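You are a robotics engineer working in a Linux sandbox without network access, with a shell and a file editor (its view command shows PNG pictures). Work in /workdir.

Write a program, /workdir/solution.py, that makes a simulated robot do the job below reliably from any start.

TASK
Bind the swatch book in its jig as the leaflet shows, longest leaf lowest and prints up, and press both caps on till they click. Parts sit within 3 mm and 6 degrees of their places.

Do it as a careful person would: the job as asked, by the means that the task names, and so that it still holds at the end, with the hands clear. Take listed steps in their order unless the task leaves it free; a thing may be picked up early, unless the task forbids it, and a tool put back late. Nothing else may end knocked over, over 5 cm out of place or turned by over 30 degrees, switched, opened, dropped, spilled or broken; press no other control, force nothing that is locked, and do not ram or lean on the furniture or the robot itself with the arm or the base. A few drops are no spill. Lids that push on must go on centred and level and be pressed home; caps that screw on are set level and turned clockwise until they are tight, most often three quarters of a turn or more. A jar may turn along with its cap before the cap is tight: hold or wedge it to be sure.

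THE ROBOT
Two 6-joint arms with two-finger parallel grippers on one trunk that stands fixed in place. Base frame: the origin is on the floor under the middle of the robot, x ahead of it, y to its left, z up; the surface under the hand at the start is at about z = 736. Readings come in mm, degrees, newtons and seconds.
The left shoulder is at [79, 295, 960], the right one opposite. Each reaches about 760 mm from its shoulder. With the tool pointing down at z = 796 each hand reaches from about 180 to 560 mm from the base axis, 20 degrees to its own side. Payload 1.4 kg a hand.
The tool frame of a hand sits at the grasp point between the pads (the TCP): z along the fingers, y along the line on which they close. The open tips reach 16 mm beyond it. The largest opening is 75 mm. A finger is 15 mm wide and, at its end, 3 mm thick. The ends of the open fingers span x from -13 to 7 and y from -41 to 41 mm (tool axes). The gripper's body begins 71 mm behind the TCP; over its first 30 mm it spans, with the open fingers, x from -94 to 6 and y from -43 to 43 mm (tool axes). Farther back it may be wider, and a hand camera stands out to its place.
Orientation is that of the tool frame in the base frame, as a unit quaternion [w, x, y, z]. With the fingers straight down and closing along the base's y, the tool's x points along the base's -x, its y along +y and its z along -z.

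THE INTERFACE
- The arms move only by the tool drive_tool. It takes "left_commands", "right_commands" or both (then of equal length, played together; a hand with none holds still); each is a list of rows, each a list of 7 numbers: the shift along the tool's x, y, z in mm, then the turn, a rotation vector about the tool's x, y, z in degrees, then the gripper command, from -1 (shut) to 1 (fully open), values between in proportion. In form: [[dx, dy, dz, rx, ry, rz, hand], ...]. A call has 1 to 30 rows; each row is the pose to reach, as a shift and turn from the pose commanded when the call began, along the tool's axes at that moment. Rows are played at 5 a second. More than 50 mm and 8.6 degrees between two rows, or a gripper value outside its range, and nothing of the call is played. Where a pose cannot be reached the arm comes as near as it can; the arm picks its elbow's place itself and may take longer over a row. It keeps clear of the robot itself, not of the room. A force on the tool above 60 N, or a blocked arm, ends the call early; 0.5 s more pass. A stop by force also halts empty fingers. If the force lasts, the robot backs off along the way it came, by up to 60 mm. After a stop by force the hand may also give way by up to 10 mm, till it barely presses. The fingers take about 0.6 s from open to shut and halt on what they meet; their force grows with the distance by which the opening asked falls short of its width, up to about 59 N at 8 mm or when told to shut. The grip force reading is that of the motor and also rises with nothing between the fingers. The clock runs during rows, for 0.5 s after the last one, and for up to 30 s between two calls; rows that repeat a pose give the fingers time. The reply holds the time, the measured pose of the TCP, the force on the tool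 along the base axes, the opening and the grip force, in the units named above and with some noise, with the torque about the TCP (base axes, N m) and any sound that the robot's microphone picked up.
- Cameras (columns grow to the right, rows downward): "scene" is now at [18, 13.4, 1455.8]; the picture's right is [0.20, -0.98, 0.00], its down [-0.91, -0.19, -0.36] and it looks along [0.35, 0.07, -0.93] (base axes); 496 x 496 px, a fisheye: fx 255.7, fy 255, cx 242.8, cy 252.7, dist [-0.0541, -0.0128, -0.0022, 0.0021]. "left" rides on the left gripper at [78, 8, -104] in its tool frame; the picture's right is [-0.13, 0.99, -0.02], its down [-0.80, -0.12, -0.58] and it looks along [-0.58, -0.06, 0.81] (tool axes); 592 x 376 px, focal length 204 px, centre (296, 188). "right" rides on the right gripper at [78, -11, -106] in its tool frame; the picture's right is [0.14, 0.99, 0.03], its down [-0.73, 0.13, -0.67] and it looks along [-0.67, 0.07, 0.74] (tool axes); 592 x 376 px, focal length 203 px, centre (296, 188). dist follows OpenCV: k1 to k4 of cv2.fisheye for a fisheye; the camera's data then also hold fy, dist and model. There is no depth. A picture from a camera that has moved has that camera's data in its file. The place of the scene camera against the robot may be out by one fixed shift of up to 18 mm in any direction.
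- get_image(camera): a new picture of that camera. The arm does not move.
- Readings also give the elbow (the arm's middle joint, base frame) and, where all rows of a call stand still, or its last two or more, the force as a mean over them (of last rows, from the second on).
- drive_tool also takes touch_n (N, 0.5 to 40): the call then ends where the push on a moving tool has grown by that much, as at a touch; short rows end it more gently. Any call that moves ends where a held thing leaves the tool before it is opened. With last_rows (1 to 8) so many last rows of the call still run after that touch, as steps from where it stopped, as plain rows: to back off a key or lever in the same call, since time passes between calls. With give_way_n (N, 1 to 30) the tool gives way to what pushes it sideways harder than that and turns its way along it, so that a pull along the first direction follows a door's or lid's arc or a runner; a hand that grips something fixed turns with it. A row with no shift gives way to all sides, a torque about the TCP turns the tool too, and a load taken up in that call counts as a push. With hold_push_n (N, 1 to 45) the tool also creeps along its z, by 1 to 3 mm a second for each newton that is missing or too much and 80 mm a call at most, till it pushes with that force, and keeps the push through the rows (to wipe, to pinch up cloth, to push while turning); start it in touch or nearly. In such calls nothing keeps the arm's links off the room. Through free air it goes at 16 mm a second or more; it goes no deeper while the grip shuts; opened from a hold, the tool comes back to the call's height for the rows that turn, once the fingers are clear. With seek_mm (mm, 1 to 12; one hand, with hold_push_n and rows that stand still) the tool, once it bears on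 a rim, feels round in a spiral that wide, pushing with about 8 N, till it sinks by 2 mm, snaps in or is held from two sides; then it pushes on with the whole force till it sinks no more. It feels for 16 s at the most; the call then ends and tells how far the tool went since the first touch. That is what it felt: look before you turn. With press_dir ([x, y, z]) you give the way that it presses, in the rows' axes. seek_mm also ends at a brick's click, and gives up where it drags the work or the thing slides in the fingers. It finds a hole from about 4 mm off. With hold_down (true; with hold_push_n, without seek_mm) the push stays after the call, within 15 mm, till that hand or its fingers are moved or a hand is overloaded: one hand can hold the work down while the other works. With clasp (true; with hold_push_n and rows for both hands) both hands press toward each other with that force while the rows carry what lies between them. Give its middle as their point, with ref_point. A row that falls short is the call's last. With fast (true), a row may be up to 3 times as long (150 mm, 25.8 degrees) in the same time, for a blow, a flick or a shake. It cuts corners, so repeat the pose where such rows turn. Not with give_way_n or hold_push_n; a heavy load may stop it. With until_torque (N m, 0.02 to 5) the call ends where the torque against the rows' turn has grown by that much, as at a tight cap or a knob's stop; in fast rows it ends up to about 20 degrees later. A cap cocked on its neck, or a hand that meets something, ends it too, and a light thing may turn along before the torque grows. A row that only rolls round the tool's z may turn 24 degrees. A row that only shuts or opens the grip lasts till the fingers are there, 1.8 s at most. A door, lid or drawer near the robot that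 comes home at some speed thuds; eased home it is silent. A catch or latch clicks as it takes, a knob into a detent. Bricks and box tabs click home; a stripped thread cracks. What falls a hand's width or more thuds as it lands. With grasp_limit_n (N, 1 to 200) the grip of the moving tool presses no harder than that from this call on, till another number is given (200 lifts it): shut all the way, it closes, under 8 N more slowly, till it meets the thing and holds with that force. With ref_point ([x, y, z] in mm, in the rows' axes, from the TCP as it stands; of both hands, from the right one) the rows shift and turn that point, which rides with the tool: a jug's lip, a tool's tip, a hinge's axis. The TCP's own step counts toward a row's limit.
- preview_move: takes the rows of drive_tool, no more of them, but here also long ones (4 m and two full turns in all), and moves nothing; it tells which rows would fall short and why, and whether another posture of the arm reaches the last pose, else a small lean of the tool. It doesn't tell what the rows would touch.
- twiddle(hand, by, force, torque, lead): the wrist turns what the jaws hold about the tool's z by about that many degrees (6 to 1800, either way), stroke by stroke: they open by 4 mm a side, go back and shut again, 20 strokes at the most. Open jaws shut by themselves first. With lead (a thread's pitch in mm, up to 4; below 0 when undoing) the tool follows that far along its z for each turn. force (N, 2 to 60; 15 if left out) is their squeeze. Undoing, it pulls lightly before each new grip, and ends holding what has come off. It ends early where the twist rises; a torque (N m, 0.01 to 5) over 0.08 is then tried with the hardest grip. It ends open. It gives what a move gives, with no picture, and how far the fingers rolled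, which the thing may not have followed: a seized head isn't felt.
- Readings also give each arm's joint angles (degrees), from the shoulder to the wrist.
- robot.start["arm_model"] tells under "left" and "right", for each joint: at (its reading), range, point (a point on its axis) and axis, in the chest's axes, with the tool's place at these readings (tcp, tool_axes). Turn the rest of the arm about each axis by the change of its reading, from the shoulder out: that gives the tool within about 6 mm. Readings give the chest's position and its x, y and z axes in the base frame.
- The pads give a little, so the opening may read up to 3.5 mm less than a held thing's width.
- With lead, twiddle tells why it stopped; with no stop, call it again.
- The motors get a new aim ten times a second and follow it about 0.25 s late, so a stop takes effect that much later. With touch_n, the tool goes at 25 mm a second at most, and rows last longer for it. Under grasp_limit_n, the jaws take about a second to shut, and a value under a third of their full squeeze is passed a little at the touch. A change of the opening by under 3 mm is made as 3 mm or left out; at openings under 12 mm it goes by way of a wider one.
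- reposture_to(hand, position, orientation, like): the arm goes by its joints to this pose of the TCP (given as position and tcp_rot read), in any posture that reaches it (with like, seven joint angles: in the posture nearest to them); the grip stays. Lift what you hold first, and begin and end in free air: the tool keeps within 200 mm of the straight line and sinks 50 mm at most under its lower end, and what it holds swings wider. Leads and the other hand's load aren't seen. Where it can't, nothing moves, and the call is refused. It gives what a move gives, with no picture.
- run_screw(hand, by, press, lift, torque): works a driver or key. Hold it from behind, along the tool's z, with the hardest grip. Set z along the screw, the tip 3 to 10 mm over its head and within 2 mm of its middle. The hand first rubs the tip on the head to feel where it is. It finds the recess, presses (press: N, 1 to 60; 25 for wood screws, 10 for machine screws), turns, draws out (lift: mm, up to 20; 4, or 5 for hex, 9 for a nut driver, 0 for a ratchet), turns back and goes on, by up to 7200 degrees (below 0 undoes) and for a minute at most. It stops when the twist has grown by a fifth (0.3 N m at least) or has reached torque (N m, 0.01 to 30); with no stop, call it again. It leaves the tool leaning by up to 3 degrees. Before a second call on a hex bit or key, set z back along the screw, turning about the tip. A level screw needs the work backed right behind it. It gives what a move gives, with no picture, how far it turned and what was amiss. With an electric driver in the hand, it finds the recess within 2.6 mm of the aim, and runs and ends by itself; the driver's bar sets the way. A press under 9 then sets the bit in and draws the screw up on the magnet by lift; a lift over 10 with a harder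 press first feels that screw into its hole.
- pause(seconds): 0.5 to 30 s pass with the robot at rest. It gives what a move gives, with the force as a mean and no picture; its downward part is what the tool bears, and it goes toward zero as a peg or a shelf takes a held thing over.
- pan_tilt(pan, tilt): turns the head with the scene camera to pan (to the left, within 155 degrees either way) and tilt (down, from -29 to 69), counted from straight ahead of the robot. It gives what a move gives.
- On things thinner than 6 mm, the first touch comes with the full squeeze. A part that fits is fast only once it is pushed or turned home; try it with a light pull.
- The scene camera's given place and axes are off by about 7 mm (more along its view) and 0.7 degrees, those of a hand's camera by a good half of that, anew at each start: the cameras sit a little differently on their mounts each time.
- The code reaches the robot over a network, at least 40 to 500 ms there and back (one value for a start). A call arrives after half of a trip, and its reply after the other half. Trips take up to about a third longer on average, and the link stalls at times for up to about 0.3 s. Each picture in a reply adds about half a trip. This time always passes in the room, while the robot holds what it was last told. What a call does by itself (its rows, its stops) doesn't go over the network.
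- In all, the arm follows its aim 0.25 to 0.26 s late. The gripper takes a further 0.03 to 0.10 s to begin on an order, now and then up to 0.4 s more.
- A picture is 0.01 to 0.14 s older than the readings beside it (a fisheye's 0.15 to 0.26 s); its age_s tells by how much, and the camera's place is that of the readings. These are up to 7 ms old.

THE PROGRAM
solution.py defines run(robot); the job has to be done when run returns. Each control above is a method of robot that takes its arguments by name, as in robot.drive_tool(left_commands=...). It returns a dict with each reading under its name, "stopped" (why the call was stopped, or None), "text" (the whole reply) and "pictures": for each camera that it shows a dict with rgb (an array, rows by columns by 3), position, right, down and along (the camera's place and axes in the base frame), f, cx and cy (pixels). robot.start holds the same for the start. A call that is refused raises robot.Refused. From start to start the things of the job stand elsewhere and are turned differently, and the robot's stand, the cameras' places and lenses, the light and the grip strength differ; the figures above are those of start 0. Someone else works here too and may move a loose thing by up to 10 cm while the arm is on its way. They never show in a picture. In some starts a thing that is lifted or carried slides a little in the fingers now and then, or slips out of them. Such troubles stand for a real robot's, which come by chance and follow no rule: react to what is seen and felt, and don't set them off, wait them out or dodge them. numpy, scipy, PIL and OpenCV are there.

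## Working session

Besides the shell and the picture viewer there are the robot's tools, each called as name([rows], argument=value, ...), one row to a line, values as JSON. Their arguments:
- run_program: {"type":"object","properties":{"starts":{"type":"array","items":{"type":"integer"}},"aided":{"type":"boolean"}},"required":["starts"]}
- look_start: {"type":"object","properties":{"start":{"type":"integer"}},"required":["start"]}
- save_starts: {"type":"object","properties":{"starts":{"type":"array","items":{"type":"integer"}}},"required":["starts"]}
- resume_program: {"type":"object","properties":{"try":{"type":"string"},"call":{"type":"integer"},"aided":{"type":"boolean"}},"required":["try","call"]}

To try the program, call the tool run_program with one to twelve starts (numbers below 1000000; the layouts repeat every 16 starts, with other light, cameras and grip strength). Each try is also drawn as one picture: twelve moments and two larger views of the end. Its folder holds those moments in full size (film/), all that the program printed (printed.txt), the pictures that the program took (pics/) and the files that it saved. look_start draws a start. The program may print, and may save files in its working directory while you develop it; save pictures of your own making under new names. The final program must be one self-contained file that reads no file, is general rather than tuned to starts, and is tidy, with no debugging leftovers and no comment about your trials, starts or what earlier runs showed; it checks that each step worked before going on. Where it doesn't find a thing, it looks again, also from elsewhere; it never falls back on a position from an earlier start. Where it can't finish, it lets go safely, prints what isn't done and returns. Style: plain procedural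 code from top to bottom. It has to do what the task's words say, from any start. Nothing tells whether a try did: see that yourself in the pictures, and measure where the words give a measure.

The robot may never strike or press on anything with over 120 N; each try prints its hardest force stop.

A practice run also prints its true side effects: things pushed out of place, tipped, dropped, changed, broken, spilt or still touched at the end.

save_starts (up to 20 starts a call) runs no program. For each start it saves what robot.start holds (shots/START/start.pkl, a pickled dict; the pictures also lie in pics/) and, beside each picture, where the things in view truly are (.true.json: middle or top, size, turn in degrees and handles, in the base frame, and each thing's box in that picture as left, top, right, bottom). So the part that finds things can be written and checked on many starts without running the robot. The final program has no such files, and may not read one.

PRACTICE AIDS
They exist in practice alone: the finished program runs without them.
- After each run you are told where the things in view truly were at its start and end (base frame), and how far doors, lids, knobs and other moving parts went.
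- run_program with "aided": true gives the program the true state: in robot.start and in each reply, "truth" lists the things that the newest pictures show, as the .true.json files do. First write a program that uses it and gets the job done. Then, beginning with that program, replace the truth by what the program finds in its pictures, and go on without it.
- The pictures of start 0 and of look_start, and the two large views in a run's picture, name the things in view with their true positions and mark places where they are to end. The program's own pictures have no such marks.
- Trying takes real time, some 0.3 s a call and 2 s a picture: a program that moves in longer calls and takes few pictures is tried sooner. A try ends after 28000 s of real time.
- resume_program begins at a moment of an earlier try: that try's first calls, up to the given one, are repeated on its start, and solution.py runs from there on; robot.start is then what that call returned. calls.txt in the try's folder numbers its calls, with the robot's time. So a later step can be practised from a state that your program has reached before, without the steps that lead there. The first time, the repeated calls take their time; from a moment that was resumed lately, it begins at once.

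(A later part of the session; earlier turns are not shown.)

```bash
cd /workdir && cat dev/things.py dev/move.py
```

```text
# ---------------------------------------------------------------- what the things look like

# The leaves in binding order: length, colour of the print. A leaf's frame lies on its upper face midway between the
# holes, x toward the head. These are the measures at size 1; the size of the set is measured against the jig.
LEAVES = {"floral leaf": (215, "purple"), "striped leaf": (180, "teal"), "spotted leaf": (145, "red"),
          "zigzag leaf": (110, "yellow"), "title cover": (75, None)}
HEAD, HALF, THICK, HOLE_Y, HOLE_R = 13.0, 27.0, 3.9, 14.0, 3.5
PAIR = np.array([(0, HOLE_Y, 0), (0, -HOLE_Y, 0)])


def leaf_boxes(name, size):
    length, colour = LEAVES[name]
    tail = HEAD - length
    holes = [("ink", -3, 3, y - 3, y + 3, 0.12) for y in (-HOLE_Y, HOLE_Y)]
    if colour:
        boxes = [(colour, tail, -HEAD, -HALF, HALF, 1.2), (colour, tail, HEAD, HALF + 1, HALF + 10, -0.4),
                 (colour, tail, HEAD, -HALF - 10, -HALF - 1, -0.4), (colour, tail - 10, tail, -HALF, HALF, -0.2),
                 (colour, -HEAD, HEAD, -HALF, HALF, -0.2), ("pale", -HEAD, HEAD, -HALF, HALF, 0.1)]
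    else:
        boxes = [("pale", tail, HEAD, -HALF, HALF, 0.4), ("coloured", tail + 6, HEAD - 4, 4 - HALF, HALF - 4, -1),
                 ("pale", tail, HEAD, HALF + 1, HALF + 9, -0.2), ("pale", tail, HEAD, -HALF - 9, -HALF - 1, -0.2),
                 ("lilac", tail - 1, tail + 4, -HALF, HALF, 0.5), ("lilac", tail - 14, tail - 4, -HALF, HALF, -0.5),
                 ("lilac", tail + 6, -19, -14, -6, 0.6), ("lilac", tail + 6, HEAD, -3, HALF, -1),
                 ("ink", tail + 6, -19, -13, -7, 0.3), ("ink", tail + 6, -19, 2, 7, 0.2),
                 ("ink", tail + 8, -8, 11, 23, -0.4), ("ink", -11, 10, -8, 8, -0.3)]
    return [(kind, *(size * v for v in box), weight) for kind, *box, weight in boxes + holes]


def hole_strokes(size):
    return size * np.concatenate([strokes(ring(0, y, 0, HOLE_R)[::-1], trim=0) for y in (HOLE_Y, -HOLE_Y)])


def leaf_strokes(name, size):
    """The edges on a leaf's upper face; the rims of the holes come last."""
    length, colour = LEAVES[name]
    line = -HEAD if colour else HEAD - length + 2.7
    lines = [oblong(HEAD - length, HEAD, HALF), [(line, HALF, 0), (line, -HALF, 0)]]
    return np.concatenate([size * strokes(corners, 10) for corners in lines] + [hole_strokes(size)])


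def fit_pose(view, T, edges, spread, image, reaches, start=None, **options):
    """Refine a thing's pose in the camera's frame. T is what is expected, give or take spread (mm and degrees)."""
    step = np.eye(4) if start is None else inv(T) @ start
    x, found = fit(view, lambda x: put(T @ pose(x[:3], x[3:]), edges), np.array(spread, float), image, reaches,
                   np.r_[step[:3, 3], turn_of(step)], **options)
    return T @ pose(x[:3], x[3:]), found


def share(found, least=10):
    return np.nansum(found) / max(least, np.isfinite(found).sum())


def onto_spots(view, T, image, centres, radii, reach, step=1.0):
    """T (camera's frame) slid in its plane to where round spots are darker than all about them, and by how much."""
    shifts = np.array([(x, y, 0) for x, y in itertools.product(*[np.arange(-r, r + step / 2, step) for r in reach])])
    depths = []
    for centre in centres:
        points = np.vstack([ring(*centre, radii[0], 5)] + [ring(*centre, radius) for radius in radii[1:]])
        uv = pixels(view, put(T, shifts[:, None] + points))
        values = np.where(sample(view["clear"], uv, cv2.INTER_NEAREST), sample(image, uv), np.nan)
        depths.append(np.fmax(np.sort(values[:, 6:], 1)[:, 1:4].mean(1) - values[:, :5].mean(1), 0))
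    score = np.min(depths, 0) + 0.3 * np.max(depths, 0) - 0.002 * np.linalg.norm(shifts, axis=1)
    return T @ pose(shifts[score.argmax()]), score.max()


def fit_leaf(view, name, size, guess, reach, tilts=(0,)):
    """Pose of a leaf in the camera's frame, and how well (0 to 1) its outline, holes and print fit."""
    grey, edges, holes = view["colour"].min(2), leaf_strokes(name, size), hole_strokes(size)
    smooth = cv2.GaussianBlur(grey, (0, 0), 1)
    guess = onto_spots(view, guess, smooth, size * PAIR, (2.2, 6.5, 9), (reach, min(reach, 9)))[0]
    fits = []
    for roll, pitch in itertools.product(tilts, tilts):
        T = guess @ pose(turn=(roll, pitch, 0))
        if reach:
            T = fit_pose(view, T, holes, (3, 3, 6, 0.1, 0.1, 3), grey, (4, 2), contrast=0.08)[0]
        T, found = fit_pose(view, T, edges, (3, 3, 5, 1, 1, 2), view["colour"], (4, 2.5, 1.5), contrast=0.08)
        fits.append((T, 0.6 * share(found[:-24], 15) + 0.4 * share(found[-24:], 24) - np.hypot(roll, pitch) / 400))
        if fits[-1][1] > 0.92:
            break
    T, quality = max(fits, key=lambda fit: fit[1])
    view["print"] = box_score(view, leaf_boxes(name, size), T)  #D
    return T, min(quality, 0.3 + box_score(view, leaf_boxes(name, size), T))


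def leaf_near(view, name, size, guess):
    """Like fit_leaf, searching no farther from the guess than it has to."""
    seen, quality = None, -9
    for reach, tilts, enough in (0, (0,), 0.85), (10, (0,), 0.7), (16, (0, 7, -7, 15, -15), 0):
        other, better = fit_leaf(view, name, size, guess, reach, tilts)
        if better > quality + 0.06:
            seen, quality = other, better
        if quality > enough:
            break
    view["leaf"] = name, seen, size  #D
    view["q"] = quality  #D
    return seen, quality


def spot_leaf(view, name, size, near, radius):
    """Pose (base frame) and fit of a leaf whose middle lies within radius of a place, as a hand's camera sees it."""
    x, y, z = near
    T = match(view, leaf_boxes(name, size), z, (x - radius, x + radius), (y - radius, y + radius),
              range(0, 360, 4), 2.0)[0][1]
    length, colour = LEAVES[name]
    about = pose((-size * (length if colour else length - 2 * HEAD), 0, 0), (0, 0, 180))
    seen, quality = None, -9
    for tilts in (0,), (0, 7, -7, 15, -15, 25, -25):
        if quality < 0.88:
            fits = [fit_leaf(view, name, size, inv(view["pose"]) @ guess, 16, tilts) for guess in (T, T @ about)]
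            if max(fit[1] for fit in fits) > quality + 0.06:
                seen, quality = max(fits, key=lambda fit: fit[1])
    return view["pose"] @ seen, quality


# The jig's frame lies in the middle of its board's upper face, x toward the posts.
BOARD_X, BOARD_Y, BOARD_THICK, SCREW = 133.4, 45.5, 6.0, (126.5, 29.85, 0.5)
END = np.array([(BOARD_X, SCREW[1], 0), (BOARD_X, -SCREW[1], 0)])
JIG_BOXES = [("dark", -105, 105, -27, 27, 1), ("dark", -138, 138, -46, 46, -0.7), ("wood", -138, 138, 33, 46, 0.5),
             ("wood", -138, 138, -46, -33, 0.5), ("wood", 122, 138, -46, 46, 0.25), ("wood", -138, -122, -46, 46, 0.25)]


def fit_jig(view, guess, spread, reaches):
    """Pose of the jig in the camera's frame, from its board's outline and screws, and how well it fits."""
    edges, wood = rim(guess, strokes(oblong(-BOARD_X, BOARD_X, BOARD_Y), 8, 3), BOARD_THICK), view["wood"]
    T = fit_pose(view, guess, edges, spread, wood, reaches)[0]
    screws = [screw for screw in oblong(-SCREW[0], *SCREW)[:4] if put(T, screw)[2] < 260]
    if screws:
        T = onto_spots(view, T, wood, screws, (2, 5.6), (reaches[0], 1))[0]
    edges = np.concatenate([edges] + [strokes(ring(*screw, 4), trim=0) for screw in screws])
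    T, found = fit_pose(view, guess, edges, spread, view["colour"], (3, 2, 1.5), T)
    return T, share(found, 20)


def shows_end(view, jig):
    """Whether a picture holds each of the screws beyond the posts, which fix the jig's place along its length."""
    return pixels(view, put(jig, END))[:, 1] > 4


# The back cover: half its length and width, its thickness; its posts' place from its middle , height and radius.
COVER_X, COVER_Y, COVER_THICK, POST_X, POST_TOP, POST_R = 112.5, 30.0, 5.0, 96.0, 34.0, 2.75
RECESS, FENCE = 1.016, 4.0  # a cover above this size lies on top of the jig's fences


def fit_cover(view):
    """Pose of the back cover in the jig's frame, and its size."""
    edges = strokes(oblong(-COVER_X, COVER_X, COVER_Y), 10, 3)
    x, _ = fit(view, lambda x: put(view["jig"] @ pose((x[0], x[1], 6), (0, 0, x[2])), (1 + x[3]) * edges),
               np.array([12, 12, 4, 0.05]), soft(view, "dark"), (30, 20, 12, 8, 4, 3, 2))
    return pose((x[0], x[1], 0), (0, 0, x[2])), 1 + x[3]


def find_skew(view, T, image, near, far, half, reach):
    """By how many degrees a bright strip is turned about the origin of T, by its edges from near to far behind that."""
    x, y, side = (v.ravel() for v in np.meshgrid(np.linspace(-far, -near, 16), (0.5, 1, 2, 3), (1, -1)))
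    turns = np.arange(-reach, reach, 0.1)
    inside, outside = (pixels(view, np.array([put(T @ pose(turn=turn * UP), np.c_[x, side * out, 0 * x]) for turn in turns]))
                       for out in (half - y, half + y))
    seen = sample(view["clear"], inside, cv2.INTER_NEAREST) * sample(view["clear"], outside, cv2.INTER_NEAREST)
    return turns[((sample(image, inside) - sample(image, outside)) * seen).sum(1).argmax()]


def fit_tips(view, size, guess, reach, height, which):
    """Pose (camera's frame) of the point midway between the posts' tips, and how well they show.

    The posts are brighter than the back cover, and darker than paper that lies this height below their tips. The shiny
    tips themselves may be either."""
    grey = np.log(cv2.GaussianBlur(view["colour"].mean(2), (0, 0), 0.5) + 0.1)
    gradient = np.dstack(np.gradient(grey)[::-1]) * view["clear"][..., None]
    gradient /= np.hypot(np.linalg.norm(gradient, axis=2, keepdims=True), 0.08)
    shifts = np.array([(x, y, 0) for x, y in itertools.product(np.arange(-reach, reach + 0.1, 0.2), repeat=2)])

    def darker_within(edges):
        ends = pixels(view, put(guess, edges))
        normal = (ends[:, 1] - ends[:, 0])[:, ::-1] * [1, -1]
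        found = sample(gradient, pixels(view, put(guess, shifts[:, None] + edges.mean(1))), cv2.INTER_LINEAR)
        return (found * normal).sum((1, 2)) / np.linalg.norm(normal, axis=1).sum()

    score, shape = -0.01 * np.linalg.norm(shifts, axis=1), size * np.array([1.5, POST_R, 3.2 if height else POST_R])
    for centre in size * PAIR[list(which)]:
        shank = darker_within(centre + drum(guess @ pose(centre), shape, (0, -2.5, -height or -10), 1))
        tip = darker_within(strokes(ring(*centre, shape[0]), trim=0))
        score = score + (0.7 * shank + np.maximum(-0.6 * tip, 0.25 * tip) if height else -0.5 * (shank + tip)) / len(which)
    best = shifts[score.argmax()]
    rival = score[np.linalg.norm(shifts - best, axis=1) > 1.6].max()
    return guess @ pose(best), min(score.max(), 4 * (score.max() - rival))


# A cap's frame lies in the middle of its mouth, z toward its domed top.
CAP_R, CAP_SIDE, CAP_TOP = 8.0, 12.0, 14.0
CAP_BOXES = [("purple", -7, 7, -7, 7, 1.3), ("purple", -24, 24, -24, 24, -2)]


def drum(T, radii, heights, length=4):
    """The silhouette of a round thing that stands at T in the camera's frame."""
    points = np.concatenate([ring(0, 0, z, radius, 16)[1:] for radius, z in zip(radii, heights)])
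    seen = put(T, points)
    hull = cv2.convexHull((seen[:, :2] / seen[:, 2:]).astype(np.float32), returnPoints=False)[:, 0]
    return strokes(points[[*hull, hull[0]]], length, 0)


def fit_cap(view, size, guess, spread, reaches):
    purple = soft(view, "purple")
    shape = [size * CAP_R] * 2, (0, size * CAP_SIDE)
    T = fit_pose(view, guess, drum(guess, *shape), spread, purple, reaches)[0]
    T, found = fit_pose(view, guess, drum(T, *shape), spread, view["colour"], (2, 1.5), T)
    return T, share(found) * sample(purple, pixels(view, put(T, [[UP, size * CAP_SIDE * UP]]))).max()


def spot_cap(view, size, near, radius):
    """Pose (base frame) and fit of a cap within radius of a place on the table, or on something that lies there."""
    (x, y, z), fits = near, []
    for height in 0, 12, 24, 36:
        T = match(view, CAP_BOXES, z + height + 8, (x - radius, x + radius), (y - radius, y + radius), [0], 1.5)[0][1]
        seen, quality = fit_cap(view, size, inv(view["pose"]) @ T @ pose((0, 0, -8)), (9, 9, 5, 0.5, 0.5, 0.01), (6, 3))
        fits.append((view["pose"] @ seen, quality - 0.1 * (height > 0)))
    return max(fits, key=lambda fit: fit[1])


def leaflet_outline(view, table, heading):
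    """The part of the table's plane that the leaflet hides, found by its two small pictures of the bound book."""
    x, y = np.meshgrid(np.arange(350, 950, 3.0), np.arange(-500, 500, 3.0))
    uv, _ = plane_pixels(view, x, y, table)
    near = [cv2.dilate(cv2.blur(sample(likeness(view, kind), uv), (3, 3)), np.ones((13, 13))) for kind in ("red", "teal")]
    near = np.min(near, 0)
    points = np.dstack([x, y])[near > max(0.1, near.max() / 3)]
    if not len(points):
        return None
    spread, axes = np.linalg.eigh(np.cov(points.T, bias=True))
    if spread[1] > 30**2:
        heading = np.degrees(np.arctan2(*axes[::-1, 1])) % 180
    corners = strokes([(-160, 50, 0), (345, 50, 0), (450, -500, 0), (-240, -500, 0), (-160, 50, 0)], 50, 0)[:, 0]
    return put(pose((*(points.min(0) + points.max(0)) / 2, table), (0, 0, heading)), corners)
# ---------------------------------------------------------------- moving and looking

TIP = 15.7  # the fingertips' reach beyond the TCP
TIP_CORNERS = np.array([(-10, 0, TIP), (7, 0, TIP)])
EMPTY = 8.0  # shut fingers that are closer than this hold nothing
# Per joint: how far friction keeps it behind its command (going down, going up), the run-up from which it comes to
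# rest repeatably, its range, and its stiffness in N mm a radian.
TRAIL = np.array([[-0.4, -1.8, -0.7, -0.75, -0.8, -0.75], [0.4, 1.35, 0.8, 0.6, 0.85, 0.75]])
RUN_UP = np.array([0.7, 0.9, 0.7, -1.7, 1.7, 1.0])
RANGE = np.array([[-140, -85, 10, -89, -89, -119.5], [140, 110, 165, 89, 89, 119.5]])
STIFFNESS = np.array([80, 76, 76, 11, 10, 10]) * 1000.0
SWING = 330.0  # this close to its base, a hand swings clear of what stands at the back of the table
NEAR = 280.0  # nearer than this, a rising or turning hand may meet the robot's body


class Setback(Exception):
    """A step did not work."""


def listen(arm, reply):
    """A cap snaps as it goes home, and pops if it comes loose again."""
    arm["heard"] += re.findall(r"\b(click|snap|pop)\b", reply["text"])


def read(arm, reply):
    hand, side = arm["hand"], SIDE[arm["hand"]]
    swing, lift, _, elbow, pitch, lean, roll = reply[hand + "_joint angles"]
    q = np.array([-side * swing, lift, elbow, pitch, side * (90 - lean), -side * roll])
    q += np.linalg.pinv(slopes(arm, q)[:3]) @ (reply[hand + "_position"] - forward(arm, q)[:3, 3])
    arm.update(joints=q, posture=reply[hand + "_joint angles"], width=reply[hand + "_grip_width"],
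               force=reply[hand + "_wrist_force"])
    listen(arm, reply)


def new_arm(robot, hand, heard):
    arm = arm_links(robot.start["arm_model"][hand], robot.start["chest position"])
    arm.update(robot=robot, hand=hand, error=np.zeros(6), kick=np.full((2, 6), 1.25), opening=OPEN, held=None,
               parked=False, adrift=False, hitches=[], heard=heard)
    read(arm, robot.start)
    mount = inv(tool(arm)) @ camera_pose(robot.start["pictures"][hand])
    arm.update(aim=arm["joints"], given_mount=mount, mount=mount, lens=robot.start["pictures"][hand])
    return arm


def tool(arm):
    return forward(arm, arm["joints"] + arm["error"])


def reaches(arm, T, margin=2):
    return joints_for(arm, T, arm["error"])[1] > margin


def strain(arm, T):
    """The cost of working at a pose: with its elbow nearly straight the arm is hard to steer."""
    return max(0, 62 - joints_for(arm, T, arm["error"])[0][2]) ** 2 / 60


def raised(T, height):
    return pose((0, 0, height)) @ T


def tool_at(place, heading, pitch=0, roll=0):
    """The tool with its fingertips at a place and its camera toward heading; pitch brings the camera overhead."""
    return pose(place, (0, 0, heading)) @ pose(turn=(180 + roll, 0, 0)) @ pose(turn=(0, pitch, 0)) @ pose((0, 0, -TIP))


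def heel(T):
    """How far a fingertip's lower corner lies below its middle."""
    return put(T, (0, 0, TIP))[2] - put(T, TIP_CORNERS)[:, 2].min()


def bearing(arm, point):
    return np.degrees(np.arctan2(*(point - arm["base"])[1::-1]))


def leaned(arm, T, pivot, lean):
    """T tipped about a pivot toward the arm, which lets the arm reach farther."""
    return pose(pivot, put(pose(turn=(0, 0, bearing(arm, pivot))), (0, -lean, 0))) @ pose(-pivot) @ T


def commands(arm, rows):
    steps = [inv(forward(arm, arm["aim"])) @ forward(arm, q) for q in rows]
    grip = 2 * arm["opening"] / OPEN - 1
    return {arm["hand"] + "_commands": [np.r_[step[:3, 3], turn_of(step), grip].tolist() for step in steps]}


def unhindered(arm, T):
    """Whether the arm keeps clear of the robot's own body at a pose and above it, with a little to spare."""
    def clear(height):
        row = joints_for(arm, pose((*(14 * inward / norm(inward)), height)) @ T, arm["error"])[0]
        text = arm["robot"].preview_move(**commands(arm, [row]))["text"]
        return "no clear posture" not in text or "other arm" in text

    if any(norm((T - other)[:2, 3]) < 25 and norm(turn_of(inv(T) @ other)) < 12 for other in arm["hitches"]):
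        return False
    x, y = abs(arm["base"][:2])
    inward = [x, np.clip(T[1, 3], -y, y)] - T[:2, 3]
    return T[0, 3] > 340 or all(clear(height) for height in (-8, 48, 20))


def regain_aim(arm):
    """Rows count from the commanded pose. After a call that ended early, command a known one."""
    T = forward(arm, arm["aim"])
    quaternion = np.roll(Rotation.from_matrix(T[:3, :3]).as_quat(), 1)
    try:
        read(arm, arm["robot"].reposture_to(hand=arm["hand"], position=T[:3, 3].tolist(),
                                            orientation=quaternion.tolist(), like=list(arm["posture"])))
        arm["adrift"] = False
    except arm["robot"].Refused as refusal:
        print(f"{arm['hand']} arm: {refusal}")


def play(arm, aims, hold=0, **options):
    """Command the joints through these angles, in as many rows as that takes."""
    rows = [arm["aim"]]
    for aim in np.clip(aims, *RANGE):
        step = inv(forward(arm, rows[-1])) @ forward(arm, aim)
        count = max(norm(step[:3, 3]) / 42, norm(turn_of(step)) / 7.5, abs(aim - rows[-1]).max() / 7.5)
        rows += list(np.linspace(rows[-1], aim, int(count) + 2)[1:])
    rows = rows[1:] + rows[-1:] * hold
    while rows:
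        reply = arm["robot"].drive_tool(**commands(arm, rows[:30]), **options)
        read(arm, reply)
        arm.update(aim=rows[:30][-1], parked=False)
        if reply["stopped"] or "out of reach" in reply["text"]:
            arm.update(aim=arm["joints"], adrift=True, hitches=arm["hitches"] + [tool(arm)] * ("body" in reply["text"]))
            raise Setback(reply["stopped"] or "the arm fell short")
        if arm["held"] is not None and arm["width"] < EMPTY:
            raise Setback("it slipped out of the fingers")
        rows = rows[30:]


def follow(arm, poses, hold=0):
    """Bring the tool through these poses, each joint commanded ahead by as much as it trails."""
    last, lead, aims = arm["joints"], arm["aim"] - arm["joints"], []
    for T in poses:
        q = joints_for(arm, T, arm["error"])[0]
        last, lead = q, np.clip(lead + 12 * (q - last), *TRAIL)
        aims.append(q + lead)
    play(arm, aims, hold)


def between(A, B, part):
    T = A @ pose(turn=part * turn_of(inv(A) @ B))
    T[:3, 3] += part * (B - A)[:3, 3]
    return T


def eased(count):
    return (1 - np.cos(np.linspace(0, np.pi, int(count) + 5)[1:])) / 2


def line(A, B):
    return [between(A, B, part) for part in eased(max(norm((B - A)[:3, 3]) / 15, norm(turn_of(inv(A) @ B)) / 4))]


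def move(arm, T):
    follow(arm, line(tool(arm), T), 3)


def settle(arm, T):
    """Come down to a pose with every joint taking its run-up."""
    follow(arm, line(tool(arm), forward(arm, joints_for(arm, T)[0] - RUN_UP)), 1)
    move(arm, T)


def swung(arm, T, height):
    """The tool pose T raised by a turn of the shoulder alone."""
    q = joints_for(arm, T)[0]
    q[1] += height / slopes(arm, q)[2, 1]
    return forward(arm, q)


def point_of(arm):
    """What the hand aims with: the thing it holds, or else its fingertips."""
    return pose((0, 0, TIP)) if arm["held"] is None else arm["held"]


def above(arm, T):
    return ((tool(arm) - T) @ point_of(arm))[2, 3]


def tap_wrist(arm, T, rest, slack):
    """Tap the wrist joints, which stick when moved slowly, till the shoulder alone can bring the tool to T.

    Returns the number of taps."""
    goal = T @ point_of(arm)
    for taps in range(8):
        q, now = arm["joints"], tool(arm) @ point_of(arm)
        J = slopes(arm, q + arm["error"], point_of(arm))[[0, 1, 2, 5]]
        need = np.linalg.solve(J[:, [1, 3, 4, 5]], np.r_[(goal - now)[:3, 3], turn_of(goal @ inv(now))[2]])
        need = np.r_[0, 0, 0, need[1:]]
        if norm(J @ need) < slack + 0.04 * taps:
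            break
        need = np.clip(need, -0.6, 0.6) * (abs(need) * np.linalg.norm(J, axis=0) > slack / 2)
        rest, side = np.r_[rest[:3], (q + TRAIL.mean(0))[3:]], ((need > 0).astype(int), range(6))
        play(arm, [rest, rest + np.sign(need) * arm["kick"][side] + 2 * need, rest], 1)
        TAPS.append((SPY[0].n, arm["hand"], q, need, np.sign(need) * arm["kick"][side] + 2 * need, rest, arm["joints"]))  #D
        shortfall = np.sign(need) * np.clip(need + q - arm["joints"], -0.3, 0.3)
        arm["kick"][side] = np.clip(arm["kick"][side] + 0.7 * shortfall, 0.7, 1.9)
    return taps


def take_aim(arm, T, see, slack, rounds=3):
    """Look and tap in turns. see(T) tells by the hand's camera where the tool pose T lies.

    Returns that pose, and whether the aim is steady."""
    rest = arm["joints"] + TRAIL.mean(0)
    for _ in range(rounds):
        T = see(T)
        off = six(inv(T @ point_of(arm)) @ tool(arm) @ point_of(arm))  #D
        taps = tap_wrist(arm, T, rest, slack)
        say(' hover', off, 'taps', taps, 'elbow', int(arm['joints'][2]))  #D
        if taps <= 1:
            break
    return T, taps <= 4


def line_up(arm, T, see, height, slack):
    """Hover this high over the tool pose T, from where the shoulder alone brings the tool to it. Returns T as seen."""
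    for _ in range(3):
        settle(arm, swung(arm, T, height))
        T, steady = take_aim(arm, T, see, slack)
        if steady and abs(above(arm, T) - height) < 5:
            break
    return T


def dip(arm, T, depth):
    """Lower the tool by the shoulder to the height of T, and from there straight down."""
    way = [swung(arm, tool(arm), -above(arm, T) * part) for part in (0.05, 0.1, 0.3, 0.55, 0.8, 1)]
    follow(arm, way + [raised(way[-1], -z) for z in np.linspace(0, depth, int(depth / 2.5) + 2)[1:]], 3)


def way_out(arm, T, height, swings):
    """Poses that lead from T up to a height, and to where the hand is free to turn or to swing round the arm's base."""
    rise, out = max(0, height - T[2, 3]), (T[:3, 3] - arm["base"]) * [1, 1, 0]
    spare = min(T[0, 3] - NEAR, put(T, -arm["tool"])[0] + 75 - NEAR) - 30 * min(2, len(arm["hitches"]))
    top = pose((np.clip(-spare, 0, 0.6 * rise), 0, rise)) @ T
    if spare < 0:
        return [T, top, pose((-spare * (T[2, 3] < height + 110), 0, rise)) @ T]
    return [T, top, pose(-out * swings * np.clip(1 - SWING / norm(out), 0, spare / out[0])) @ top]


def route(arm, T, height, swings):
    """Poses that lead up to a height, round the arm's base, and down to T. A held thing stays level."""
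    def lines(poses):
        return [X for A, B in zip(poses, poses[1:]) if norm(A - B) > 1 for X in line(A, B)]

    before, after = way_out(arm, tool(arm), height, swings), way_out(arm, T, height, swings)[::-1]
    slants = [inv(pose(X[:3, 3] * [1, 1, 0], (0, 0, heading_of(X)))) @ X for X in (before[-1], after[0])]
    first, last = (joints_for(arm, X)[0] for X in (before[-1], after[0]))
    arc = []
    for part in eased(abs(last - first).max() / 4):
        X = forward(arm, first + part * (last - first))
        arc.append(pose(X[:3, 3] * [1, 1, 0], (0, 0, heading_of(X))) @ between(*slants, part))
    return lines(before) + arc + lines(after)


def travel(arm, T, height):
    """Go to a pose, with the arm drawn in on the way if that leads far round its base or beyond its reach."""
    way = route(arm, T, height, abs(bearing(arm, T[:3, 3]) - bearing(arm, tool(arm)[:3, 3])) > 8)
    follow(arm, way if all(reaches(arm, X, 0) for X in way) else route(arm, T, height, True), 3)
    lag = arm["aim"] - arm["joints"]
    if arm["adrift"] or abs(lag - np.clip(lag, *TRAIL)).max() > 1:
        say('REGAIN', arm['hand'], arm['adrift'], lag)  #D
        regain_aim(arm)


def grip_to(arm, opening, **options):
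    arm["opening"] = min(opening, OPEN)
    play(arm, [arm["aim"]], 1 if opening else 4, **options)


def balanced(view, table):
    view["clear"] = np.pad(view["clear"][2:-2, 2:-2], 2)
    view["colour"] = (view["rgb"] / table_colour(view, table)).astype(np.float32)
    view["wood"] = soft(view, "wood")
    return view


def look(job, arm):
    reply = job["robot"].get_image(camera=arm["hand"])
    view = dict(reply["pictures"][arm["hand"]])
    listen(arm, reply)
    arm["joints"] = joints_for(arm, camera_pose(view) @ inv(arm["given_mount"]))[0]
    view.update(joints=arm["joints"], pose=tool(arm) @ arm["mount"],
                clear=beside_gripper(view, arm["mount"], arm["width"]))
    return balanced(view, job["table"])


def park(job, arm):
    """Put an arm aside, commanded to just where it rests, as a stop of the other arm would leave it."""
    if not arm["parked"]:
        side = SIDE[arm["hand"]]
        travel(arm, tool_at((200, 500 * side, job["table"] + 200), 180 + 55 * side), job["table"] + 120)
        play(arm, [arm["joints"]])
        arm["parked"] = True


def go(job, arm, T):
    """Travel clear of the things on the table, with the other arm out of the way."""
    for other in job["arms"]:
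        if other is not arm:
            park(job, other)
    travel(arm, T, job["table"] + 85)


def lookout(arm, point, heading, height, back=35, pitch=15):
    """The tool pose in reach, most like the one asked for, from which the hand's camera looks down on a point."""
    choices = itertools.product(range(-12, 61, 3), range(-180, 180, 10))
    for lean, turn in sorted(choices, key=lambda c: 4 * abs(c[0]) + abs(c[1])):
        T = leaned(arm, pose(point, (0, 0, heading + turn)) @ tool_at((-back, 0, height), 0, pitch), point, lean)
        if reaches(arm, T, 3) and unhindered(arm, T):
            return T
    raise Setback("out of reach")


def survey(job):
    """The whole table as the head's camera sees it."""
    for arm in job["arms"]:
        park(job, arm)
    view = dict(job["robot"].get_image(camera="scene")["pictures"]["scene"])
    view.update(pose=job["head_error"] @ camera_pose(view), clear=np.ones(view["rgb"].shape[:2], np.float32))
    if job["leaflet"] is not None:
        hide(view["clear"], pixels(view, put(inv(view["pose"]), job["leaflet"])))
    return balanced(view, job["table"])
```

```bash
cd /workdir && cat dev/setup.py dev/hand.py
```

```text
# ---------------------------------------------------------------- getting to know the place


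def find_jig(job):
    for pan, tilt in (0, 60), (20, 55), (-20, 55), (0, 68):
        job["robot"].pan_tilt(pan=pan, tilt=tilt)
        view = survey(job)
        T = match(view, JIG_BOXES, job["table"] + 8, (200, 750), (-400, 400), range(0, 180, 3), 3)[0][1]
        view["jig"], quality = fit_jig(view, inv(view["pose"]) @ T, (10, 10, 5, 0.3, 0.3, 4), (4, 2))
        if quality > 0.5:
            job["jig"] = levelled(view["pose"] @ view["jig"])
            return view
    raise Setback("the jig was not found")


def look_at_jig(job, arm, turn, height):
    """A list of the one view that shows the jig from this side, or else an empty one."""
    x, y, z = middle = job["jig"][:3, 3]
    try:
        go(job, arm, lookout(arm, middle, 180 + bearing(arm, middle) + turn, height, -10, 8))
    except Setback as setback:
        say('SETBACK', setback)  #D
        print(f"looking at the jig: {setback}")
        return []
    view = look(job, arm)
    T = match(view, JIG_BOXES, z, (x - 50, x + 50), (y - 50, y + 50), heading_of(job["jig"]) + np.arange(-12, 13, 3))
    view["jig"], quality = fit_jig(view, inv(view["pose"]) @ T[0][1], (20, 20, 20, 5, 5, 5), (18, 12, 8, 4, 2))
    say('jig view', arm['hand'], quality)  #D
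    return [view] if quality > 0.55 else []


def calibrate(job, scene):
    """The jig is level and of known size: views of it tell by how much each arm's joints and cameras read wrong."""
    middle, sightings = job["jig"][:3, 3], []
    for arm in job["arms"][::-1]:
        views = []
        for turn, height in (100, 70), (35, 130), (-35, 70), (-100, 130), (0, 100), (70, 100), (-70, 100):
            if len(views) < 4:
                views += look_at_jig(job, arm, turn, height)
        if len(views) < 3:
            raise Setback("the jig was not seen from close by")
        arm["mount"], quality = fit_mount(views, arm["given_mount"])
        say('mount', quality, (arm['mount'] - arm['given_mount'])[:3, 3])  #D
        sightings += [(arm, view) for view in views]

    def misfit(x):
        job["jig"] = pose(middle + x[12:15], (0, 0, heading_of(scene["pose"] @ scene["jig"]) + x[15]))
        job["arms"][0]["error"], job["arms"][1]["error"] = x[:6], x[6:12]
        gaps = [inv(job["jig"]) @ forward(arm, view["joints"] + arm["error"]) @ arm["mount"] @ view["jig"]
                for arm, view in sightings]
        spread = 2 * [0.5, 1.6, 2.4, 2.7, 1.4, 2] + [8, 8, 10, 0.5]
        return np.concatenate([np.r_[D[:3, 3] / 2, turn_of(D) / 0.6] for D in gaps] + [x / spread])

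    x = least_squares(misfit, np.zeros(16), loss="soft_l1").x
    say('calib', x, misfit(x).std())  #D
    misfit(x)
    job["table"] = job["jig"][2, 3] - BOARD_THICK
    job["head_error"] = job["jig"] @ inv(levelled(scene["pose"] @ scene["jig"]))
    scene["pose"] = job["head_error"] @ scene["pose"]
    job["leaflet"] = leaflet_outline(scene, job["table"], heading_of(job["jig"]))


def nearest_arm(job, point):
    return min(job["arms"], key=lambda arm: norm(arm["base"] - point))


def set_size(job, size):
    job["size"] = size
    job["book"][2, 3] = FENCE if size > RECESS else 0


def shift_book(job, x, y):
    """Note that the posts stand here in the jig's frame. Pushed aside, they swing the back cover about its far end."""
    _, home_y, heading = job["home"]
    job["book"] = pose((x, y, job["book"][2, 3]), (0, 0, heading + np.degrees((y - home_y) / (2 * POST_X))))


def tips(job):
    """The point midway between the posts' tips, in the jig's frame."""
    return raised(job["book"], job["size"] * POST_TOP)


def see_tips(job, view, reach=8, anchored=False):
    """Note where the bare posts now stand, since the back cover can shift in the jig.

    Along the jig that takes a view of its end, unless one from close by has just anchored it."""
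    free = job["leaves"] and job["size"] * (POST_TOP - COVER_THICK - THICK * job["leaves"])
    seen, quality = fit_tips(view, job["size"], view["jig"] @ tips(job), reach, free, job["bare"])
    x, y, _ = (inv(view["jig"]) @ seen)[:3, 3]
    view["tips"] = seen, job["size"], free, list(job["bare"])  #D
    say(' tips', (inv(view["jig"]) @ seen)[:2, 3], quality, shows_end(view, view["jig"]).all())  #D
    if quality > 0.35:
        shift_book(job, x if anchored or shows_end(view, view["jig"]).all() else job["book"][0, 3], y)
    return quality > 0.35


def see_jig(job, arm, view):
    """Find the jig in a view, and note where it lies by this arm's readings in this posture."""
    for spread, reaches in ((3, 3, 3, 0.5, 0.5, 0.7), (8, 4)), ((8, 8, 8, 1, 1, 2), (16, 10, 6, 3)):
        view["jig"], quality = fit_jig(view, inv(view["pose"]) @ levelled(arm["jig"]), spread, reaches)
        view["book"] = job.get("book", UP).copy(), job.get("size")  #D
        view["jq"] = quality  #D
        if quality > 0.7:
            break
    if quality < 0.5:
        say('jig quality', quality)  #D
        raise Setback("the jig is not where it was expected")
    arm["jig"] = view["pose"] @ view["jig"]
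    return view


def visit_jig(job, arm, T):
    go(job, arm, T)
    arm["jig"] = job["jig"]
    return see_jig(job, arm, look(job, arm))


def views_of_posts(job):
    """Views of the posts from above, from one place after another."""
    point, heading = (job["jig"] @ tips(job))[:3, 3], heading_of(job["jig"])
    arm = nearest_arm(job, point)
    for height, back in (35, 30), (25, 40), (50, 20):
        yield visit_jig(job, arm, lookout(arm, point, heading, height, back))


def find_posts(job):
    """Measure the back cover and the tips of its posts against the jig, at whichever end of it they stand."""
    for height in 70, 70, 90, 90, 55, 55:
        point, heading = put(job["jig"], (POST_X, 0, POST_TOP)), heading_of(job["jig"])
        arm = nearest_arm(job, point)
        try:
            cover, size = fit_cover(visit_jig(job, arm, lookout(arm, point, heading, height, 45)))
            job["book"] = cover @ pose((size * POST_X, 0, 0))
            job["home"] = [*job["book"][:2, 3], heading_of(cover)]
            set_size(job, size)
            say('cover', six(job["book"]), size, LOG[-1]['jq'])  #D
            if any(see_tips(job, view) for view in views_of_posts(job)):
                job["home"][0] = job["book"][0, 3]
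                return
        except Setback as setback:
            say('SETBACK', setback)  #D
            print(f"looking for the posts: {setback}")
        job["jig"] = job["jig"] @ pose(turn=(0, 0, 180))
    raise Setback("the posts were not found")
# ---------------------------------------------------------------- taking, setting down and leading onto the posts

HOVER = 7.0  # a thing is lined up this far above the posts' tips
FRONT = 170.0  # loose things lie at least this far ahead of the robot
GIVE = 0.85  # the opening reads this much less than a held thing's width


def cheapest(ways):
    return sorted(ways, key=lambda way: way[0])


def first(count, ways):
    return list(itertools.islice(ways, count))


def bare_spots(job, corners, headings):
    """(cost, pose) of places on the table close beside the jig where a thing with this outline can be put down."""
    view, half = survey(job), np.array([340, 200])
    x, y = np.meshgrid(*[np.arange(-h, h, 2.0) for h in half])
    uv, seen = plane_pixels(view, *put(job["jig"], np.dstack([x, y, 0 * x - BOARD_THICK])).transpose(2, 0, 1))
    bare = cv2.medianBlur((seen * (sample(likeness(view, "clutter"), uv) < 0.7)).astype(np.uint8), 3)
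    room = 2 * cv2.distanceTransform(np.pad(bare[1:-1, 1:-1], 1), cv2.DIST_L2, 5)
    x, y = np.meshgrid(*np.linspace(corners.min(0)[:2], corners.max(0)[:2], 40).T)
    body, spots = np.dstack([x, y, 0 * x]), []
    for along, side, heading in itertools.product(range(-200, 201, 20), (1, -1), headings):
        row = []
        for out in range(80, 161, 4):
            T = pose((along, side * out, -BOARD_THICK), (0, 0, heading)) @ pose(-corners[:4].mean(0))
            margin = sample(room, (put(T, body)[..., :2] + half) / 2, cv2.INTER_LINEAR).min()
            behind = side * inv(job["jig"])[1, 3] < 0
            if margin > 4:
                row.append((25 / min(margin, 25) + abs(along) / 100 + out / 100 + 2 * behind, job["jig"] @ T))
        spots += cheapest(row)[:1]
    say('spots', len(spots))  #D
    return cheapest(spots)


def works_at(arm, T, margin=2):
    return reaches(arm, T, margin) and reaches(arm, raised(T, 25))


def shunned(job, T):
    """Extra cost for a grip like one that has been tried in vain."""
    return 4 * sum(norm((T - other)[:3, 3]) < 8 and norm(turn_of(inv(T) @ other)) < 25 for other in job["tried"])


def crowding(job, view, T, near, width):
    """Extra cost for the jig or a rest under the fingers: on strips of this width, from near to either side."""
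    x, y = np.meshgrid(np.arange(-16, 10.0), np.outer((1, -1), near + np.arange(width + 1)))
    points = put(pose(put(T, (0, 0, TIP)), (0, 0, heading_of(T))), np.dstack([x, y, 0 * x]))
    uv, seen = plane_pixels(view, *points.transpose(2, 0, 1))
    over_jig = (abs(put(inv(job["jig"]), points)[..., :2]) < (BOARD_X, BOARD_Y)).all(2)
    return 60 * np.maximum(over_jig, np.where(seen, sample(view["wood"], uv), 0.1)).mean()


def best_reach(job, choices, place):
    """The best arm and choice out of (cost, tool pose in the frame of place, ...)."""
    ways = cheapest((cost + strain(arm, place @ T) + shunned(job, place @ T), arm, T, more) for arm in job["arms"]
                    for cost, T, *more in choices if works_at(arm, raised(place @ T, -8), 4))
    for _, arm, T, more in ways:
        if unhindered(arm, place @ T):
            job["tried"].append(place @ T)
            return arm, T, *more
    raise Setback("out of reach")


def close_in(arm, T, see, slack, floor, extra=0.5):
    """Bring the open fingers down onto a grip, aiming extra below it.

    What the thing lies on may stop them as far above the grip as floor."""
    for _ in range(7):
        T = line_up(arm, T, see, 13, 1.0)
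        dip(arm, raised(T, -extra), 0)
        T = see(T)
        off, high = inv(T) @ tool(arm), above(arm, T)
        say(' high', high, six(off), floor, extra)  #D
        if -slack < high < max(slack + 0.4, (extra > 1.4) * (floor + min(extra, 3))) and (abs(off[:2, 3]) < (4, 3.5)).all():
            return T
        if extra > 3 and high > slack:
            break
        extra += np.clip(0.5 * high, -1.5, 1.5)
    raise Setback("the fingers did not get into place")


def pinch(arm, width, force):
    """Shut the fingers on a thing of about this width. Returns its measured width."""
    grip_to(arm, 0, grasp_limit_n=force)
    say('width', arm['width'], width)  #D
    if abs(arm["width"] + GIVE - width) > 3:
        raise Setback("the grip missed")
    return arm["width"] + GIVE


def lift(arm, held):
    """Raise what the fingers grip, which has the pose held in the tool frame."""
    arm.update(held=held, origin=tool(arm) @ held)
    move(arm, raised(tool(arm), 30))


def let_go(arm, room=13):
    arm["held"] = None
    grip_to(arm, arm["width"] + room)
    move(arm, raised(tool(arm), 45))


def put_down(job, arm, spot):
    go(job, arm, raised(spot @ inv(arm["held"]), 10))
    move(arm, raised(spot @ inv(arm["held"]), -1))
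    let_go(arm)


def free_hands(job, place):
    """After a setback, put back what is still held, unless it is on the posts.

    Returns where to look for the thing that was taken at place."""
    for arm in job["arms"]:
        held, arm["held"] = arm["held"], None
        if held is not None:
            grip_to(arm, 0)
            if arm["width"] > EMPTY and arm["origin"] is not None:
                arm["held"] = held
                place = arm["origin"]
                put_down(job, arm, place)
            else:
                place = levelled(tool(arm) @ held)
                place[2, 3] = job["table"] + 15
        if not arm["opening"]:
            let_go(arm)
    return place


def lead_on(job, arm, entry, see_held):
    """Start the held thing onto the posts. entry is its pose at their tips, counted from midway between these."""
    def goal(shift):
        return arm["jig"] @ tips(job) @ entry @ pose(shift) @ inv(arm["held"])

    def see(_):
        see_jig(job, arm, see_held())
        return goal((x, y, 0))

    arm["jig"] = job["jig"]
    go(job, arm, goal((-20, 0, HOVER + 9)))
    for misses, (x, y) in enumerate([(0, 0), (0, 0), (-1.2, 0), (1.2, 0), (0, 1.2), (0, -1.2), (-2.4, 0), (2.4, 0)]):
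        see_tips(job, see_jig(job, arm, see_held()), anchored=misses > 0)
        dip(arm, line_up(arm, goal((x, y, 0)), see, HOVER, 0.45), 7)
        depth = -above(arm, see(None))
        say(' entered', six(inv(goal((0, 0, 0)) @ arm["held"]) @ tool(arm) @ arm["held"]))  #D
        if 0.5 < depth < 4:
            move(arm, raised(tool(arm), -6))
            depth = -above(arm, see(None))
            say(' entered', six(inv(goal((0, 0, 0)) @ arm["held"]) @ tool(arm) @ arm["held"]), 'again')  #D
        if depth > 4:
            arm["origin"] = None
            return
        move(arm, raised(tool(arm), HOVER + 5))
        move(arm, goal((-20, 0, HOVER + 5)))
    raise Setback("it did not go over the posts")
```

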